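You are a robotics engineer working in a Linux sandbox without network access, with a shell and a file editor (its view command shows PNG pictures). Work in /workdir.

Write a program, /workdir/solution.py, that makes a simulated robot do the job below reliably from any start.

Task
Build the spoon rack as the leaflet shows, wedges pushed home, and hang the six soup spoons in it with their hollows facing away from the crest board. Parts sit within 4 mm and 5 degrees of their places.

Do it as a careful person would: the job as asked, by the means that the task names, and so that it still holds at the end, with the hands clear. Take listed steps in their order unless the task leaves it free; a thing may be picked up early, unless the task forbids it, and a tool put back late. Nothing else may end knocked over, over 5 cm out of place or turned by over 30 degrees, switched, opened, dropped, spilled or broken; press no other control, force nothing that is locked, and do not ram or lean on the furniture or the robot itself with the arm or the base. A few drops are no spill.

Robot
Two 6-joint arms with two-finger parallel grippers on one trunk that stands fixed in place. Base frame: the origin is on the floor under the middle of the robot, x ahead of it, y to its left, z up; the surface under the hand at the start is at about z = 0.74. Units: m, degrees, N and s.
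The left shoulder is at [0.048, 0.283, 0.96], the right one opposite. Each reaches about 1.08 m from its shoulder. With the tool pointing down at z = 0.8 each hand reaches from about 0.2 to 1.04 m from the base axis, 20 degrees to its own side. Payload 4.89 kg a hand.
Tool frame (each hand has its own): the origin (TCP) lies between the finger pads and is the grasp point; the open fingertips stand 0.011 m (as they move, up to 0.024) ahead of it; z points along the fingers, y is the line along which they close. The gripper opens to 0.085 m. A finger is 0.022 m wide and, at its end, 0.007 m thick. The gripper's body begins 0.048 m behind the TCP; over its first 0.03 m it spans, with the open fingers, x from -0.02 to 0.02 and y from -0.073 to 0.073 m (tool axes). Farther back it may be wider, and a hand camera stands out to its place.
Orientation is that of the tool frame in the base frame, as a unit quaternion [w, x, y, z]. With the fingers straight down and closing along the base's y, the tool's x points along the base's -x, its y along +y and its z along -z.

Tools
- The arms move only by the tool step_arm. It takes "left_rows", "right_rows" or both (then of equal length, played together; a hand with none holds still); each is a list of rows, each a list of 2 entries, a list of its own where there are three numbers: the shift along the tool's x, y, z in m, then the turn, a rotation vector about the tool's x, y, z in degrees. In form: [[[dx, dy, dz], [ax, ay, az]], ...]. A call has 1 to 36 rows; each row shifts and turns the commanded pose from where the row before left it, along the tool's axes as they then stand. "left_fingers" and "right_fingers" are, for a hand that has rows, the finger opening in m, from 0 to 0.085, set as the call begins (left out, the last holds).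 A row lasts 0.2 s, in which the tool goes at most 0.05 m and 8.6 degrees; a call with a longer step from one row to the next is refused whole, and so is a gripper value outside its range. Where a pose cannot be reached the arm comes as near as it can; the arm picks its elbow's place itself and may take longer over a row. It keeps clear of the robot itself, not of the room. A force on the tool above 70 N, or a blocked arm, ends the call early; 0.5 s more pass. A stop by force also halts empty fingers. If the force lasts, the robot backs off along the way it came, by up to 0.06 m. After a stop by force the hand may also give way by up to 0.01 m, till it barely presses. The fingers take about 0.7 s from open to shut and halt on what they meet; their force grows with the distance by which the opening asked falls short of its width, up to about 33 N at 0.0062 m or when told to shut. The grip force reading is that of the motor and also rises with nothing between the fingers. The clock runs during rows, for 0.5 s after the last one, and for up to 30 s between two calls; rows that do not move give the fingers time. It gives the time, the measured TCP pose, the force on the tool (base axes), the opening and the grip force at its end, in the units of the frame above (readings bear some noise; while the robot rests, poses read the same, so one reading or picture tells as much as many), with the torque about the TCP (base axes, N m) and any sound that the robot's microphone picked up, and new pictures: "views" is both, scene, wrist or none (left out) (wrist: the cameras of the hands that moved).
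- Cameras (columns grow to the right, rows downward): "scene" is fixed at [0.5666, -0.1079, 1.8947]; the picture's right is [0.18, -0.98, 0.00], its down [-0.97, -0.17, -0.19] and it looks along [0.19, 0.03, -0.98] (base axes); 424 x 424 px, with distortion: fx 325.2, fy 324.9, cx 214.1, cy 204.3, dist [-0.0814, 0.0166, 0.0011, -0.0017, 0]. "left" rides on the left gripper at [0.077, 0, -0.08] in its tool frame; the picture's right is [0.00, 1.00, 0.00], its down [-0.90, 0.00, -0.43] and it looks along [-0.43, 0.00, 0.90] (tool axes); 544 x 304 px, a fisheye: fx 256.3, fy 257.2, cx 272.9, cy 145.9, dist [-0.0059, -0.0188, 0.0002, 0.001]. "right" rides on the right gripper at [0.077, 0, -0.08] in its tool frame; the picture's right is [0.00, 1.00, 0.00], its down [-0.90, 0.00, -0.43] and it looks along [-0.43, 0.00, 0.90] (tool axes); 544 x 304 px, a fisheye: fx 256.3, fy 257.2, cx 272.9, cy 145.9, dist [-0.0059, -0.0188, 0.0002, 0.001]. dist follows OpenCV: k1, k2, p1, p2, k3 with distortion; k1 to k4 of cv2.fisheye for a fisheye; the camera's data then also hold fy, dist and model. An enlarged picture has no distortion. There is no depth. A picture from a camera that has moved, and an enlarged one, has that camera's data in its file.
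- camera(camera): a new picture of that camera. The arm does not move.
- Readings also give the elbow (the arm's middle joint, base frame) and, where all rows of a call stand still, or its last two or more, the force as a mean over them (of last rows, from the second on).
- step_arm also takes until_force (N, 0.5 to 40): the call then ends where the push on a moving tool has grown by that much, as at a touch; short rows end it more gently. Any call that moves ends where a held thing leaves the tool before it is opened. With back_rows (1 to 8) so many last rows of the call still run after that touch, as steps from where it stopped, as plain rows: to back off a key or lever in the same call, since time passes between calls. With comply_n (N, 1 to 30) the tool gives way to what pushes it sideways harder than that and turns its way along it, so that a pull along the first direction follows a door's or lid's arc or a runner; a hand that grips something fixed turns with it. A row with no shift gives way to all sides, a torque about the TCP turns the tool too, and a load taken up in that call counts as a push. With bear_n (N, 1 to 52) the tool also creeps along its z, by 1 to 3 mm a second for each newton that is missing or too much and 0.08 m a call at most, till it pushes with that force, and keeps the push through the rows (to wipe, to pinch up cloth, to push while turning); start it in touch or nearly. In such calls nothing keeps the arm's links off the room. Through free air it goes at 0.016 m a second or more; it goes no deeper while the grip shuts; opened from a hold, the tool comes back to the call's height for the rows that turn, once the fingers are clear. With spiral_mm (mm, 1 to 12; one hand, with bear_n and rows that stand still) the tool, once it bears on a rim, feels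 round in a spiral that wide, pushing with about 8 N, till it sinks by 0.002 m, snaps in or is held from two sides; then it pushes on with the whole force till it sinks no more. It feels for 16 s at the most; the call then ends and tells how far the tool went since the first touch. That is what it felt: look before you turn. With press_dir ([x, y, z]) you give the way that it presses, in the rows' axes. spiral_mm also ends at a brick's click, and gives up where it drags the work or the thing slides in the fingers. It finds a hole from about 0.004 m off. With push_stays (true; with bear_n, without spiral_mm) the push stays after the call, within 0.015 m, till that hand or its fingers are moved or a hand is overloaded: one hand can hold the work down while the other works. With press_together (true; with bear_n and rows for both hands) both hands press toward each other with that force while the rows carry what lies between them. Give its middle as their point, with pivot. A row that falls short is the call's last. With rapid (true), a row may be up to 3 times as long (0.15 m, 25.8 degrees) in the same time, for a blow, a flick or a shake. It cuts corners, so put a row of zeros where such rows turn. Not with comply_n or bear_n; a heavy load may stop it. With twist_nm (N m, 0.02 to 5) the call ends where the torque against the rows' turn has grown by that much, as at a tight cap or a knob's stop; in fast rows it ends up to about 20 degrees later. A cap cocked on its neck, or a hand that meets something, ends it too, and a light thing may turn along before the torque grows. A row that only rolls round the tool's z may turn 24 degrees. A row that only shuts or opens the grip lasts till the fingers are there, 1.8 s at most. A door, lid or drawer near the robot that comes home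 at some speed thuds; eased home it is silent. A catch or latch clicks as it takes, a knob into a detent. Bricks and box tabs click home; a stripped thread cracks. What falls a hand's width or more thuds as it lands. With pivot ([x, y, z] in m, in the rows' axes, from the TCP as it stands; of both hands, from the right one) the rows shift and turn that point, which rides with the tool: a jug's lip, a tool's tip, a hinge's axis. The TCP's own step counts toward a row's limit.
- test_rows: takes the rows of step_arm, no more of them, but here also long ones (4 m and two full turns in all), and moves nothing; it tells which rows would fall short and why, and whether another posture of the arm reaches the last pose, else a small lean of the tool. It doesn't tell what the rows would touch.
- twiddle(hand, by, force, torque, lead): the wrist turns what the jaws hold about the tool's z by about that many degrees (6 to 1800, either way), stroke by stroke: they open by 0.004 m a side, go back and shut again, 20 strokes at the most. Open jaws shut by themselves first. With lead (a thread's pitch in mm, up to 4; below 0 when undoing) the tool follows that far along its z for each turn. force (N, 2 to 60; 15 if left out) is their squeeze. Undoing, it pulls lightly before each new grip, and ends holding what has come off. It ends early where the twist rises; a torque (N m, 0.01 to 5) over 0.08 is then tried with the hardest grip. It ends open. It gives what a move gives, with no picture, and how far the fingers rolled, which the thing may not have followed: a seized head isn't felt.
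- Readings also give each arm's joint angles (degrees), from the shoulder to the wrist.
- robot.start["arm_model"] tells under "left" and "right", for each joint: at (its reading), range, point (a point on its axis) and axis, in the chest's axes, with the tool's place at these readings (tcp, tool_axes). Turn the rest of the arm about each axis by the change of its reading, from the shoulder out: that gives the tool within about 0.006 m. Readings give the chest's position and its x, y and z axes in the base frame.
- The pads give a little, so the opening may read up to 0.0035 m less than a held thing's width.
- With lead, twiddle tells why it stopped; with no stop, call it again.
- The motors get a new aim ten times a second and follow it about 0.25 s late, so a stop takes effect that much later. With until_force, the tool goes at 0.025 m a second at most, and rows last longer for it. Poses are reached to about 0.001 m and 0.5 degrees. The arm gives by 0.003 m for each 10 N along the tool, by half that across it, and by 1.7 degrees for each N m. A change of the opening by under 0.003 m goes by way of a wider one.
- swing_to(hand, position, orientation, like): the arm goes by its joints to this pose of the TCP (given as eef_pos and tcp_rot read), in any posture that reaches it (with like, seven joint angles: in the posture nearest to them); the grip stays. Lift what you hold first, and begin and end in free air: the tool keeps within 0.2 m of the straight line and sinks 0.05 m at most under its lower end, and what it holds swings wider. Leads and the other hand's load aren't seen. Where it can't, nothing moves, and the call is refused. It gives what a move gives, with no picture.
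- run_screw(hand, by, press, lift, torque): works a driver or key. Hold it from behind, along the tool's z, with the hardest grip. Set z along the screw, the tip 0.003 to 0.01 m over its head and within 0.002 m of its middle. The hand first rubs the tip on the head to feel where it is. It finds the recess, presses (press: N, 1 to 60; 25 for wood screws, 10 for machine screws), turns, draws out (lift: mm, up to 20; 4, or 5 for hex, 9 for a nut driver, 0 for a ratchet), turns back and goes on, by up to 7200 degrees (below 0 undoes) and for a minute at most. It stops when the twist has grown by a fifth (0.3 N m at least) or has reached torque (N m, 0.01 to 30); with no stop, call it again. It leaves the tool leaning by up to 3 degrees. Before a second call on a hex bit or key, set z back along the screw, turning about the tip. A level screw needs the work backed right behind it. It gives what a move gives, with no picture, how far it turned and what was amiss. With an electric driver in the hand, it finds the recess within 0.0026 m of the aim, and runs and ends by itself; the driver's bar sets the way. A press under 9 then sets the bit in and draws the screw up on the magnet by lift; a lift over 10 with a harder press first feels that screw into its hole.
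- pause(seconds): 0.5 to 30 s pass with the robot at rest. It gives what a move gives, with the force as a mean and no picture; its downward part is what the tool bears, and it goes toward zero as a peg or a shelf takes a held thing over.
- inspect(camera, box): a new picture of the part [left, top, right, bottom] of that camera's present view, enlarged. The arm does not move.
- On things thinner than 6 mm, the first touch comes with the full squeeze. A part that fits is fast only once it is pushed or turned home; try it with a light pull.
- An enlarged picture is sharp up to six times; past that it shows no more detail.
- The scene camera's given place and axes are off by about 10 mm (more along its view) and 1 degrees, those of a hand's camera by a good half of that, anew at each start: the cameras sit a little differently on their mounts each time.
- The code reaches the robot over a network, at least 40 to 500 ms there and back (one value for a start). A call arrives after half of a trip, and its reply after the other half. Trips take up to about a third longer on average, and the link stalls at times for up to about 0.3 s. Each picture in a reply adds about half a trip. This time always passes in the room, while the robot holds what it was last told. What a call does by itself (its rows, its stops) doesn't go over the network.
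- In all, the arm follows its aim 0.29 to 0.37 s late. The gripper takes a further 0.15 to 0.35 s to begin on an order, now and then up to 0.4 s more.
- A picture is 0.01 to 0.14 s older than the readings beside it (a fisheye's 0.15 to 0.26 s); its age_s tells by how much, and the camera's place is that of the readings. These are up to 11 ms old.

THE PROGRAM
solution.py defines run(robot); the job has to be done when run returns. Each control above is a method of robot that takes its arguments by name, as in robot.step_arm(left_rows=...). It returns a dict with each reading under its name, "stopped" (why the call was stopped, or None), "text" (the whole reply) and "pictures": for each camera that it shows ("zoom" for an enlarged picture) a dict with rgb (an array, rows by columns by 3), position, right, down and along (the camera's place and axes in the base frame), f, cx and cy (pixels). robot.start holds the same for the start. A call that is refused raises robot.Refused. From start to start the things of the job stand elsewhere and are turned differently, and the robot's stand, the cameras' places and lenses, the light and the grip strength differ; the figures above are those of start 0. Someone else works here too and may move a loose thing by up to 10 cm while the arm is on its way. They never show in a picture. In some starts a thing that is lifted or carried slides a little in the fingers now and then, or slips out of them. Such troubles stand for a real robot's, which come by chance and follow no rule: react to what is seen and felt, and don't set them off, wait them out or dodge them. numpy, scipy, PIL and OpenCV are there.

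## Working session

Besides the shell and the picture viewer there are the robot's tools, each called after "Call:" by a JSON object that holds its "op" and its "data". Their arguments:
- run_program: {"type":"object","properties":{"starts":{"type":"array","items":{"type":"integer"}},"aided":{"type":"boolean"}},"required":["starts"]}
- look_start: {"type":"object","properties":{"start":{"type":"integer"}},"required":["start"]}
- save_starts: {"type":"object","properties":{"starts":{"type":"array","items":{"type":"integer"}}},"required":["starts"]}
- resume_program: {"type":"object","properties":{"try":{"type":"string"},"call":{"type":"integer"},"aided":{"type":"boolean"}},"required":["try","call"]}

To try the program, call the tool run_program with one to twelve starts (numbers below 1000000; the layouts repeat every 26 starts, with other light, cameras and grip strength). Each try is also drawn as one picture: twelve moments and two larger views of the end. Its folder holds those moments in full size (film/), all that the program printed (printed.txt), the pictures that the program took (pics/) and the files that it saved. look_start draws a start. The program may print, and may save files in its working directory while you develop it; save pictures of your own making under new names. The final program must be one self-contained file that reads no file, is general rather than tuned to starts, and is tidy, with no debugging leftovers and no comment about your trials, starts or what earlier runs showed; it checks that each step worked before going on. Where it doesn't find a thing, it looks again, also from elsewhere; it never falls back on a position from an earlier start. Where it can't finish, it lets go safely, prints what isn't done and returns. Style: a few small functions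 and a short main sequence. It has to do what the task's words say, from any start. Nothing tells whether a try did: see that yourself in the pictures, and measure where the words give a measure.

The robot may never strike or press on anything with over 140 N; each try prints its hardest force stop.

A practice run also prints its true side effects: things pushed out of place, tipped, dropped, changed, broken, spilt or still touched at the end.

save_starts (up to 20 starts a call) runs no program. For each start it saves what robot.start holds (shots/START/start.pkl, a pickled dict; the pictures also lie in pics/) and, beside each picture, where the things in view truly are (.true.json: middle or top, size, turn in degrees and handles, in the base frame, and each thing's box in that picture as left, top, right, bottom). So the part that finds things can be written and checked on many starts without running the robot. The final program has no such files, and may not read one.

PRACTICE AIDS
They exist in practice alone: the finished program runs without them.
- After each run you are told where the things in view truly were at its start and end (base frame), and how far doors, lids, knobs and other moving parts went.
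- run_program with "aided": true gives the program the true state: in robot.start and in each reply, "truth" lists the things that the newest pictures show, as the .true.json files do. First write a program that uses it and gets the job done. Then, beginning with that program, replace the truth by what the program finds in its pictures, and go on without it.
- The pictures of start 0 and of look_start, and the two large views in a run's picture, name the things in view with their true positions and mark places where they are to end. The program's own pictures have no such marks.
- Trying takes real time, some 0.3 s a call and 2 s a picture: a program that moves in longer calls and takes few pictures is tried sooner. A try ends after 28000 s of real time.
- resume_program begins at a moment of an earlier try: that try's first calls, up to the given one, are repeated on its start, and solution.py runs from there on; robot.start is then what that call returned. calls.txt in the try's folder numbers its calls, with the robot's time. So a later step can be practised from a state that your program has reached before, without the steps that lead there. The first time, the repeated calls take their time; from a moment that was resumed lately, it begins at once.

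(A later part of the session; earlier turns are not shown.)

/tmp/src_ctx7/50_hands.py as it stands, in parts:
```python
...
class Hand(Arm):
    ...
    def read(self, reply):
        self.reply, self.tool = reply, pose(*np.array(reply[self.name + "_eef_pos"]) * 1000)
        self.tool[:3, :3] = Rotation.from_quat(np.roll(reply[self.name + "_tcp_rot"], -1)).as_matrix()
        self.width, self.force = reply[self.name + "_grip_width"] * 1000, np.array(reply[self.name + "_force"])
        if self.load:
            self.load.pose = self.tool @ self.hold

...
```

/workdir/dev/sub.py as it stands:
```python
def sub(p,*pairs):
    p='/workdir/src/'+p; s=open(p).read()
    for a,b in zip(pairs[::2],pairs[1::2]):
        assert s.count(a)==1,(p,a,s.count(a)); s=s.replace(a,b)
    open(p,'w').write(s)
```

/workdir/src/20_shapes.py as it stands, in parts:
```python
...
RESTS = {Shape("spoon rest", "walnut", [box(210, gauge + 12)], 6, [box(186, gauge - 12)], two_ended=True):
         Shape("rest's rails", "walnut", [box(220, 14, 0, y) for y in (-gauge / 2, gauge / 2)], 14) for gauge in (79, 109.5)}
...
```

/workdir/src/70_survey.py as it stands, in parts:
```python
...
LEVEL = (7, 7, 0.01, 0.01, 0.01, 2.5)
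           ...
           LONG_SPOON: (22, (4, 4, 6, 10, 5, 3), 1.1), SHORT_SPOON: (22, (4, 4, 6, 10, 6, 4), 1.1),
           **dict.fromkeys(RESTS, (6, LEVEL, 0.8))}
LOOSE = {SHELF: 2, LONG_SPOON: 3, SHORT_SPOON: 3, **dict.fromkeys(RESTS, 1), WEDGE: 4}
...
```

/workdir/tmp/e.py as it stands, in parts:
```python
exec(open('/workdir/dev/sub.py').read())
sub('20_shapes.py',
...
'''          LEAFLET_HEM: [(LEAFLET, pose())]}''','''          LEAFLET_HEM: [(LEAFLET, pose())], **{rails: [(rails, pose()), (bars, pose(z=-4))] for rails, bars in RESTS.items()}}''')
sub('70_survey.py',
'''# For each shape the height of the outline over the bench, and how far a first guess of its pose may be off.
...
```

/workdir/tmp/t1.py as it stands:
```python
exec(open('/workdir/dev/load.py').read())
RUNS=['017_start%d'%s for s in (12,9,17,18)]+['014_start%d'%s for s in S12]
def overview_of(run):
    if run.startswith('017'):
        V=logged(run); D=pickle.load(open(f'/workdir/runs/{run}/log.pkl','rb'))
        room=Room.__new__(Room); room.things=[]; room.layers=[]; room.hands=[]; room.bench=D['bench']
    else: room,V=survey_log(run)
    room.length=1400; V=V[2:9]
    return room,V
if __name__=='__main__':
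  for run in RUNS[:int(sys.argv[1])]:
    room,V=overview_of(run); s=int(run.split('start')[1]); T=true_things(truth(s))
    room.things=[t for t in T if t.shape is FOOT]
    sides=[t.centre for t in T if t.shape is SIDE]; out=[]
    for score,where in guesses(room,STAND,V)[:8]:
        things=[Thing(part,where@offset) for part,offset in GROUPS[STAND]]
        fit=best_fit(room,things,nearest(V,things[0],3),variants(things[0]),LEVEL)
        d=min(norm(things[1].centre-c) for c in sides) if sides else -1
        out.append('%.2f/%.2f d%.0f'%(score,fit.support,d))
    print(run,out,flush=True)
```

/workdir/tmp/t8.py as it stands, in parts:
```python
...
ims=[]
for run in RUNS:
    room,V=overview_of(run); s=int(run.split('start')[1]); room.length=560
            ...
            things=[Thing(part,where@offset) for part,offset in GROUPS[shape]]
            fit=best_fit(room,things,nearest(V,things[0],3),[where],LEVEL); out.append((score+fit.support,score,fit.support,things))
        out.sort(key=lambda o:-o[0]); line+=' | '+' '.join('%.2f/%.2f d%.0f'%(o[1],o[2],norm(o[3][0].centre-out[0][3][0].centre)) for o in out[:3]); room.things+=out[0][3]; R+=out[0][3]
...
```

View /workdir/tmp/a.png

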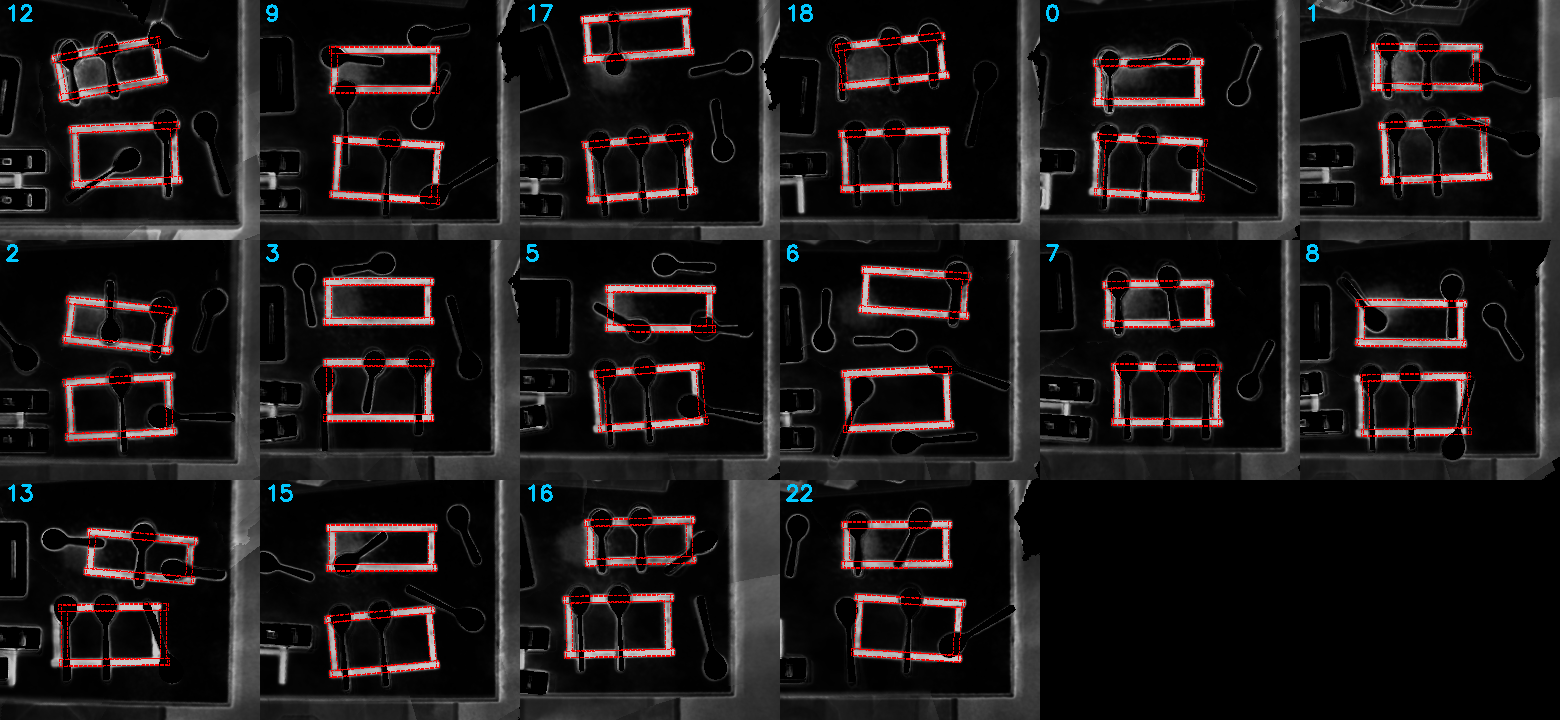

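```bash
cd /workdir; cat > tmp/e1.py <<'E'
exec(open('/workdir/dev/sub.py').read())
sub('70_survey.py','dict.fromkeys(RESTS, (6, LEVEL, 0.8))','dict.fromkeys(RESTS, (6, (1.5, 1.5, 0.01, 0.01, 0.01, 1.5), 0.8))')
E
python tmp/e1.py; export OMP_NUM_THREADS=1 OPENBLAS_NUM_THREADS=1; sed -i 's/\[where\],LEVEL)/[where],GUESSES[shape][1])/; s/for run in RUNS:/for run in [r for r in RUNS if int(r.split("start")[1]) in (0,2,5,8,13,16)]:/' tmp/t8.py; time python tmp/t8.py; grep -E "until_force|verify|== fill|fit .*\[[0-9]+, [0-9]+\]" runs/017_start17/log.txt | cut -c1-190 | sed -n 1,75p
```

```text
0  | 0.43/0.67 d0 0.40/0.55 d186 0.36/0.51 d79 | 0.53/0.70 d0 0.35/0.56 d30 0.29/0.50 d22
2  | 0.44/0.55 d0 0.31/0.47 d150 0.29/0.47 d22 | 0.46/0.62 d0
5  | 0.53/0.72 d0 0.35/0.58 d24 0.37/0.50 d25 | 0.51/0.66 d0 0.33/0.54 d23 0.27/0.45 d25
8  | 0.58/0.72 d0 0.36/0.68 d23 0.39/0.59 d18 | 0.49/0.74 d0 0.32/0.66 d21 0.26/0.58 d22
13  | 0.43/0.65 d0 0.31/0.55 d23 0.36/0.42 d185 | 0.48/0.57 d0 0.33/0.57 d19 0.28/0.48 d33
16  | 0.34/0.72 d0 0.44/0.45 d190 0.34/0.54 d160 | 0.58/0.68 d0 0.35/0.54 d21 0.28/0.45 d23
   fit foot [19, 20] sup 0.91 seen 779 [-0.1  0.3 -0.   0.   0.   0. ] TRUE-belief [-0.6 -0.1  0. ] yaw 0.2 tilt 0/0
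     l #52 t174 n5  {'until_force': 5} at [834.5  66.1 781.3] err [ 0.1 -0.6 -1.1] 0.0 F [ 0.2 -1.3  0.9] w24.3   
   fit foot [22, 23] sup 0.83 seen 708 [-1.   1.1 -0.   0.   0.   0.5] TRUE-belief [-0.  -0.7 -0.7] yaw -0.2 tilt 0/0
== fill 0 a side #60 cpu101
   fit stand+ [24, 25] sup 0.81 seen 1413 [ 0.2 -0.1 -0.   0.   0.   0.1] 
   fit side [24, 25] sup 0.81 seen 475 [-0.1  0.  -0.1  0.   0.2  0.1] TRUE-belief [-0.4 -0.   0.1] yaw -0.1 tilt 0/0
     l #69 t217 n5  {'until_force': 5} at [935.1 293.5 901.1] err [ 0.6  0.6 -0.2] 0.2 F [-0.1 -0.2  0.5] w34.3   
     l #77 t236 n15  {'until_force': 10} at [827.3 -69.9 896.3] err [0.6 0.4 4.6] 0.1 F [0.3 0.4 4.8] w9.9   
 - verify  #79 cpu106
   fit foot+ [28, 29] sup 0.73 seen 864 [ 0.3  0.2 -0.   0.   0.   0.1] TRUE-belief [ 0.5  0.  -0.7] yaw -0.2 tilt 0/0
   fit side [28, 29] sup 0.76 seen 438 [-0.   0.4 -0.8  0.3  0.2  0. ] TRUE-belief [-0.5 -0.2 -0.3] yaw -0.2 tilt 0/0
== fill 1 a side #82 cpu107
   fit stand+ [30, 31] sup 0.86 seen 911 [-0.1  0.4 -0.   0.   0.  -0.1] 
   fit side [30, 31] sup 0.81 seen 394 [ 0.1  0.  -0.2  0.1  0.1  0.1] TRUE-belief [-0.8 -0.3  0.2] yaw 0.1 tilt 0/0
     l #92 t274 n5  {'until_force': 5} at [922.1 212.9 910.5] err [-0.2 -0.1  1.1] 0.2 F [-0.5  0.4  0.2] w34.4   
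     l #100 t290 n15  {'until_force': 10} at [823.1 131.3 904.3] err [ 0.6 -0.7  0.2] 0.2 F [-0.5 -0.6  0.6] w9.8 stopped in row 15 (left hand): the force on the tool changed by as muc  
 - verify  #102 cpu111
   fit foot+ [34, 35] sup 0.78 seen 1176 [ 0.9  0.3 -0.   0.   0.   0.1] TRUE-belief [ 0.2  0.3 -0.7] yaw 0.0 tilt 0/0
   fit side [34, 35] sup 0.75 seen 410 [-0.1  0.  -0.2  0.   0.2  0. ] TRUE-belief [-0.3  0.2 -0.1] yaw -0.0 tilt 0/0
== fill 2 the lower shelf #105 cpu113
   fit shelf [36, 37] sup 0.88 seen 604 [ 0.2 -0.4  0.1 -1.4 -0.   0. ] TRUE-belief [-0.1  0.3 -0.1] yaw -0.1 tilt 0/0
     l #113 t324 n5  {'until_force': 5} at [701.1 -37.6 775.4] err [ 0.7 -0.2 -1.1] 0.1 F [-0.6  0.2  0.9] w58.6   
     l #124 t350 n23  {'until_force': 10} at [780.5  25.  872.6] err [-0.3 -0.   3.7] 0.5 F [-1.6  0.9  7.7] w44.0   
 - verify  #126 cpu119
   fit foot+ [40, 41] sup 0.79 seen 1379 [-0.3  0.  -0.  -0.   0.   0.1] TRUE-belief [ 0.5 -0.2 -0.7] yaw -0.4 tilt 0/0
   fit shelf [40, 41] sup 0.87 seen 586 [-0.1 -0.1 -1.  -0.2 -0.1  0.1] TRUE-belief [ 0.5 -0.2  0.4] yaw -0.5 tilt 0/0
== fill 3 the upper shelf #129 cpu121
   fit shelf [42, 43] sup 0.82 seen 601 [ 0.2 -0.6 -0.1 -1.5 -0.2  0. ] TRUE-belief [-0.1  0.2  0.2] yaw -0.2 tilt 0/0
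     l #137 t380 n5  {'until_force': 5} at [626.5 -39.8 776.8] err [ 0.2 -0.1 -0.8] 0.1 F [ 0.5 -0.1  0.7] w58.3   
     l #145 t402 n23  {'until_force': 10} at [834.9  33.9 923.5] err [ 0.1 -1.2  3.2] 0.5 F [-0.4 -0.1  3.9] w44.0   
 - verify  #147 cpu128
   fit foot+ [46, 47] sup 0.76 seen 1666 [ 0.4  0.6 -0.  -0.   0.  -0. ] TRUE-belief [-0.5 -0.1 -0.7] yaw -0.3 tilt 0/0
   fit shelf [46, 47] sup 0.77 seen 667 [ 0.2  0.  -0.9  0.5 -0.  -0. ] TRUE-belief [ 0.2 -0.   0.2] yaw -0.3 tilt 0/1
== fill 4 a wedge #166 cpu204
   fit wedge [55, 56] sup 0.88 seen 92 [-0.2 -0.9 -0.4  0.  -0.1  0.4] TRUE-belief [ 0.2  0.  -0.1] yaw 0.4 tilt 0/0
   fit wedge [55, 56] sup 0.58 seen 88 [ 0.2  0.7 -0.9  0.3 -0.4  6.9] TRUE-belief [0.3 0.2 0.5] yaw -6.1 tilt 0/1
   fit wedge [55, 56] sup 0.94 seen 92 [ 0.  0.  0. -0. -0.  0.] TRUE-belief [ 0.3  0.  -0. ] yaw 0.4 tilt 0/0
     l #175 t483 n5  {'until_force': 5} at [743.5 422.4 766.3] err [ 0.8 -0.3  0.1] 0.1 F [-0.3  0.6  0.3] w29.2   
     l #181 t501 n12  {'until_force': 3} at [642.4 450.  766.2] err [ 0.2 -0.1  0. ] 0.1 F [0.2 0.3 0.8] w14.3 stopped in row 12 (left hand): the force on the tool changed by as muc  
   fit wedge [58, 59] sup 0.89 seen 113 [ 0.3  0.3 -1.4 -0.4 -0.   0.1] TRUE-belief [ 0.1 -0.2  1.4] yaw 0.3 tilt 0/0
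   fit wedge [58, 59] sup 0.60 seen 111 [ 0.1 -0.2 -1.5  0.4  0.1  7.5] TRUE-belief [0.3 0.1 1.5] yaw -7.1 tilt 0/0
   fit wedge [58, 59] sup 0.82 seen 113 [-0.2 -0.4 -0.  -0.  -0.   0. ] TRUE-belief [-0.   0.2  0. ] yaw 0.3 tilt 0/0
     r #192 t573 n5  {'until_force': 5} at [635.6 440.3 767.3] err [-0.2 -0.5  0.9] 0.3 F [-0.3 -0.1 -0.9] w29.2   
     r #201 t600 n12  {'until_force': 1.5} at [ 799.9 -139.   886.9] err [ 0.2 -0.6  0.1] 0.2 F [ 0.3  0.5 -0.1] w13.8 stopped in row 11 (right hand): the force on the tool changed by as mu 
     r #202 t605 n14  {'until_force': 3} at [ 796.8 -111.1  888.4] err [ 0.4 -0.5  1.7] 0.2 F [-0.9 -0.1 -0.9] w13.8   
     r #206 t619 n28  {'until_force': 4} at [ 796.6 -112.3  889.2] err [ 0.5 -0.1  0.3] 0.1 F [ 0.4 -1.1 -0.1] w0.1 stopped in row 28 (right hand): the force on the tool changed by as mu  
 - verify  #208 cpu252
   fit foot+ [62, 63] sup 0.74 seen 1462 [-0.7  1.2 -0.   0.   0.  -0.7] TRUE-belief [ 0.1 -0.5 -0.7] yaw -0.1 tilt 0/0
   fit wedge [62, 63] sup 0.89 seen 49 [-1.   0.1 -0.9 -0.1  0.4  0.6] TRUE-belief [ 0.4 -0.2 -0.2] yaw 1.2 tilt 0/0
== fill 5 a wedge #211 cpu253
   fit wedge [64, 65] sup 0.92 seen 133 [-0.3  0.  -1.3  0.1 -0.  -0.4] TRUE-belief [0.1 0.4 0.4] yaw -0.1 tilt 0/0
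   fit wedge [64, 65] sup 0.52 seen 132 [ 0.5 -0.1 -1.   0.4  0.2 -7.3] TRUE-belief [-0.   0.3  0.2] yaw 6.8 tilt 0/1
   fit wedge [64, 65] sup 0.89 seen 133 [ 0.2  0.1 -0.  -0.  -0.   0.1] TRUE-belief [0.2 0.5 0. ] yaw -0.1 tilt 0/0
     l #221 t667 n5  {'until_force': 5} at [758.7 327.5 765.5] err [-0.4  0.1 -0.6] 0.2 F [ 0.8 -0.1 -0.8] w29.0   
     l #230 t690 n12  {'until_force': 1.5} at [763.  188.9 887.7] err [ 0.4  0.1 -0.2] 0.3 F [ 0.2 -1.   0.8] w14.2 stopped in row 10 (left hand): the force on the tool changed by as muc  
     l #231 t694 n14  {'until_force': 3} at [765.5 161.3 888.1] err [-0.1  0.3  0. ] 0.3 F [1.1 0.4 0.5] w14.2   
     l #236 t710 n28  {'until_force': 4} at [765.7 163.5 888.3] err [ 0.1 -0.  -0.1] 0.2 F [0.5 0.4 0.9] w0.0 stopped in row 27 (left hand): the force on the tool changed by as muc  
 - verify  #238 cpu258
   fit foot+ [68, 69] sup 0.75 seen 1499 [ 1.5 -0.4 -0.   0.   0.  -0.1] TRUE-belief [ 0.1  1.5 -0.7] yaw -0.1 tilt 0/0
   fit wedge [68, 69] sup 0.81 seen 85 [ 0.2  0.3 -0.1  0.  -0.1  1.3] TRUE-belief [ 0.3  0.1 -0.2] yaw -0.4 tilt 0/0
== fill 6 a wedge #241 cpu259
   fit wedge [70, 71] sup 0.89 seen 103 [ 0.  -0.2 -0.3  0.5  0.1  1.4] TRUE-belief [ 0.3  0.  -0.1] yaw -0.1 tilt 0/0
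   fit wedge [70, 71] sup 0.55 seen 112 [ 0.4  0.2 -0.1 -0.5 -0.4 -5.9] TRUE-belief [ 0.4 -0.4 -0.3] yaw 7.1 tilt 0/1
   fit wedge [70, 71] sup 0.88 seen 99 [ 0. -0.  0.  0.  0. -0.] TRUE-belief [ 0.3  0.1 -0. ] yaw -0.1 tilt 0/0
     r #251 t761 n5  {'until_force': 5} at [693.5 169.5 766.7] err [-0.7 -0.6  0.4] 0.4 F [-0.4  0.8 -0.8] w28.9   
     r #260 t790 n12  {'until_force': 1.5} at [ 852.7 -128.7  938.7] err [-0.6 -0.2  0.1] 0.6 F [0.4 0.9 0.5] w14.2 stopped in row 12 (right hand): the force on the tool changed by as mu  
     r #261 t795 n14  {'until_force': 3} at [ 849.5 -100.5  939.2] err [-0.7  0.2  0.7] 0.6 F [-1.1  0.1  0.6] w14.2   
     r #266 t811 n28  {'until_force': 4} at [ 849.7 -100.4  941.8] err [-0.1  0.  -0.3] 0.2 F [-0.8 -1.6 -0.2] w0.1 stopped in row 28 (right hand): the force on the tool changed by as mu  
 - verify  #268 cpu265
   fit foot+ [74, 75] sup 0.76 seen 853 [-0.8  0.2 -0.   0.   0.   0. ] TRUE-belief [ 0.2  0.  -0.7] yaw -0.4 tilt 0/0
   fit wedge [74, 75] sup 0.85 seen 39 [-1.3 -0.5 -0.2  0.   0.1 -0.6] TRUE-belief [-0.4 -0.  -0.9] yaw 0.2 tilt 0/0
== fill 7 a wedge #271 cpu265
   fit wedge [76, 77] sup 0.79 seen 96 [-0.2  0.3 -1.1  0.4  0.2  0.8] TRUE-belief [-0.1  0.9  0.8] yaw -0.0 tilt 0/1
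   fit wedge [76, 77] sup 0.57 seen 103 [ 0.1 -0.2 -0.8 -0.6  0.3  6.3] TRUE-belief [-0.1  0.7  0.4] yaw -5.5 tilt 0/1
   fit wedge [76, 77] sup 0.77 seen 95 [ 0.4 -1.  -0.   0.   0.  -0.2] TRUE-belief [-0.3 -0.1  0. ] yaw 0.2 tilt 0/0
real	0m48.072s
user	0m47.505s
sys	0m1.064s
```

View /workdir/tmp/a.png

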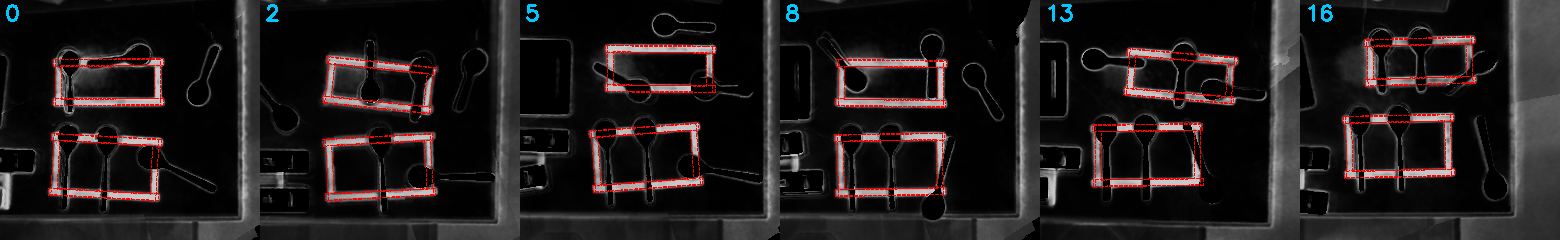

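```bash
cd /workdir; for f in runs/017_start{4,9,10,11,17,18,19,21}/log.txt runs/015_start{0,1,5}/log.txt runs/016_start1/log.txt; do echo "## $f"; grep -A6 " - insert" $f | grep -E "fit (side|crest|shelf)" | grep -v "+" | sed -E 's/ +/ /g; s/TRUE-belief//' | cut -c1-110; done; for f in runs/017_start{9,17,18,21}/log.txt; do grep -A6 " - insert" $f | grep -E "fit (long|short|wedge)" | awk '{for(i=1;i<=NF;i++) if($i=="sup") printf "%s:%s ", substr($2,1,2), $(i+1)}'; echo; done
```

```text
## runs/017_start4/log.txt
 fit side [22] sup 0.79 seen 110 [-0.8 -0.1 0.7 0.2 0.5 0.1]  [-0.9 0.3 1.1] yaw 0.4 tilt 0/0
 fit side [28] sup 0.83 seen 104 [ 0.3 -0. -0.4 -0.1 -0.1 0.1]  [ 0.1 0.1 -0.2] yaw -0.2 tilt 0/0
 fit shelf [34] sup 0.84 seen 202 [ 0.1 0. -0.1 0.1 0. 0.1]  [-0.4 -0.4 -0.3] yaw 0.4 tilt 1/0
 fit shelf [40] sup 0.77 seen 202 [ 1.1 -0.2 5.7 0.1 -1. -0. ]  [0. 0.4 0.5] yaw -0.4 tilt 0/1
## runs/017_start9/log.txt
 fit side [22] sup 0.78 seen 110 [-1.8 -0.1 0.3 -0.1 -1.5 0.2]  [-3. 0.2 -0.2] yaw 0.7 tilt 0/1
 fit side [28] sup 0.74 seen 101 [-1. 0.3 1.6 0.2 0.3 0.1]  [ 0. -0.1 -0. ] yaw 0.5 tilt 0/1
 fit shelf [34] sup 0.85 seen 202 [ 0.1 0. 0. -0.2 -0.3 -0.1]  [-0.1 0.4 -0.2] yaw 0.3 tilt 0/0
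 fit shelf [40] sup 0.77 seen 201 [ 0.1 0.1 0.2 -0.3 -0.2 -0.5]  [-0.6 0.4 -0. ] yaw -0.0 tilt 1/1
 fit crest board [90] sup 0.82 seen 34 [-0.3 0.1 0.3 0.1 -0.5 0.2]  [ 0.3 0.4 -1.6] yaw 0.7 tilt 0/1
## runs/017_start10/log.txt
 fit side [22] sup 0.65 seen 74 [-1.4 -0.2 0.7 -0. 0.1 0. ]  [-1.2 0.8 -0.5] yaw -0.4 tilt 0/0
 fit side [28] sup 0.73 seen 108 [-0.9 -0.2 2.1 0.2 0.7 -0.1]  [-0.8 0.7 2. ] yaw 0.0 tilt 0/1
 fit shelf [34] sup 0.81 seen 211 [ 0.2 -0.2 -0. 0.3 -0.3 -0. ]  [ 0.5 0.3 -0.2] yaw -0.2 tilt 0/1
 fit shelf [40] sup 0.86 seen 195 [ 0.5 -0.3 -0.1 -0.1 -0.5 -0.2]  [ 0.6 -0.5 -0.3] yaw -0.4 tilt 0/1
## runs/017_start11/log.txt
 fit side [22] sup 0.77 seen 102 [ 0.5 -0. -1.1 0.4 -0.5 0.1]  [ 0.6 0.3 -0.7] yaw -0.3 tilt 0/1
 fit side [28] sup 0.81 seen 114 [-0.2 0.2 0.3 0.3 0.4 0. ]  [ 0.6 -0.1 0.3] yaw 0.6 tilt 0/1
 fit shelf [34] sup 0.81 seen 208 [ 0.1 -0.3 0.2 0.3 -0.5 0. ]  [0.3 0.3 0.3] yaw -0.1 tilt 1/1
 fit shelf [40] sup 0.76 seen 193 [ 0.4 -0. -0. 0.4 -0.7 -0.3]  [-0.1 -0.2 0. ] yaw -0.6 tilt 0/1
## runs/017_start17/log.txt
 fit side [27] sup 0.82 seen 105 [ 0.3 0.3 0.1 0.5 -0.3 0.3]  [0.6 0. 0.2] yaw -0.0 tilt 1/1
 fit side [33] sup 0.80 seen 120 [ 0.7 0.1 -0.1 0.7 -0.1 0.5]  [0.4 0.3 0.7] yaw 0.7 tilt 0/1
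 fit shelf [39] sup 0.81 seen 212 [-0.1 0. 0.4 -0.3 -0.5 0.3]  [0.3 0.3 0.9] yaw -0.1 tilt 0/1
 fit shelf [45] sup 0.81 seen 230 [ 0.1 0.2 0.2 0.3 0.1 -0. ]  [ 0.2 -0.6 0.7] yaw -0.1 tilt 0/0
 fit crest board [85] sup 0.88 seen 34 [ 0.5 0. 1.1 0.1 -0.5 0.1]  [-0.4 0. 1.2] yaw -0.4 tilt 0/1
## runs/017_start18/log.txt
 fit side [28] sup 0.85 seen 88 [-0.4 0.1 0.2 -0.1 0.7 0. ]  [-0.2 -0.1 0.8] yaw 0.0 tilt 0/1
 fit side [34] sup 0.70 seen 98 [-0.2 0.3 1.8 0.3 -1.3 0.2]  [-2.4 0.2 1.4] yaw 0.1 tilt 0/1
 fit shelf [40] sup 0.81 seen 208 [ 0.3 -0. 6.1 -0.2 -0.3 0. ]  [0.4 0.1 0.2] yaw 0.1 tilt 0/0
 fit shelf [46] sup 0.80 seen 185 [ 0.3 -0. 0.4 -0.2 -0.4 0.1]  [-0.3 -0.3 -0.3] yaw -0.2 tilt 1/1
 fit crest board [86] sup 0.73 seen 33 [-1.6 0.2 0.2 0.3 0.4 0.2]  [ 0.1 1.5 -1.1] yaw 0.1 tilt 0/0
## runs/017_start19/log.txt
 fit side [34] sup 0.82 seen 108 [-1.2 -0. 0.6 0.2 0.7 -0.1]  [-0.8 -0.5 0.1] yaw -0.0 tilt 0/1
 fit side [40] sup 0.81 seen 106 [-1. -0.2 0.9 -0. 0.7 0.1]  [-0.6 0.2 0.4] yaw -0.3 tilt 0/1
 fit shelf [46] sup 0.88 seen 212 [-0.2 -0. -0.1 0.1 -0. 0.3]  [-0.1 0.4 -0.7] yaw 0.4 tilt 0/0
 fit shelf [52] sup 0.88 seen 224 [-0.4 -0.2 -0. -0.2 0.1 0.3]  [0.3 0.8 0.3] yaw 0.0 tilt 0/1
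## runs/017_start21/log.txt
 fit side [22] sup 0.72 seen 88 [ 0.4 0.4 1.8 0. 0.2 -0. ]  [-1.1 -0.8 -0.5] yaw 0.2 tilt 1/0
 fit side [28] sup 0.75 seen 95 [-0.5 0.2 0.4 0.3 -0.7 0.3]  [-1.1 -0.3 0.8] yaw -0.0 tilt 0/1
 fit shelf [34] sup 0.77 seen 211 [-0.3 0.1 6.6 -0.1 -0.5 -0. ]  [-0.5 0. -0.1] yaw 0.5 tilt 0/1
 fit shelf [40] sup 0.80 seen 202 [ 1.2 0.1 2.5 -0.1 -0. 0. ]  [ 0.3 -0.3 -0. ] yaw 0.5 tilt 0/0
 fit crest board [77] sup 0.00 seen 0 [0. 0. 0. 0. 0. 0.]  [-0.4 -0.2 0.4] yaw -0.3 tilt 0/0
## runs/015_start0/log.txt
 fit side [27] sup 0.62 seen 106 [-0.8 0.3 2.4 0.8 -0.4 0.7]  [-2. -0.2 1.6] yaw 0.5 tilt 1/0
 fit side [33] sup 0.71 seen 96 [ 0.5 0.5 -0.2 0.2 -0.1 0.2]  [ 0.2 -0.6 0.8] yaw -0.4 tilt 0/0
 fit shelf [39] sup 0.70 seen 183 [ 0.2 0.4 0.9 -0.4 -0.8 -0.1]  [0.6 0.5 0.6] yaw -0.4 tilt 1/1
 fit shelf [45] sup 0.71 seen 258 [ 0.8 0.2 1.8 -0.9 0. 0.6]  [-0.3 -0.1 1.1] yaw 0.5 tilt 1/1
 fit crest board [91] sup 0.00 seen 0 [0. 0. 0. 0. 0. 0.]  [-0.3 -0.3 -0.4] yaw -0.6 tilt 0/0
## runs/015_start1/log.txt
## runs/015_start5/log.txt
 fit side [22] sup 0.80 seen 101 [-0.4 -0.1 0.1 0.1 -1.1 0. ]  [-0.6 0.6 0.9] yaw 0.4 tilt 0/1
 fit side [28] sup 0.78 seen 116 [-0.1 -0.1 1. 0.1 -0.2 -0. ]  [-0.6 -0.2 1.3] yaw 0.4 tilt 1/0
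 fit shelf [44] sup 0.76 seen 204 [ 0.1 0. -0.1 -0.3 0.1 0.2]  [-0.1 -0.1 0.3] yaw 0.4 tilt 0/1
## runs/016_start1/log.txt
we:0.00 we:0.88 we:0.84 we:0.82 lo:0.74 lo:0.75 lo:0.69 sh:0.80 sh:0.86 
we:0.54 we:0.76 we:0.83 we:0.91 lo:0.67 lo:0.79 lo:0.69 sh:0.66 sh:0.88 sh:0.81 
we:0.90 we:0.68 we:0.86 we:0.66 lo:0.72 lo:0.69 lo:0.57 sh:0.75 sh:0.89 sh:0.88 
we:0.84 we:0.81 we:0.82 we:0.78 lo:0.74 lo:0.59 lo:0.68 sh:0.66 grep: runs/016_start1/log.txt: No such file or directory
```

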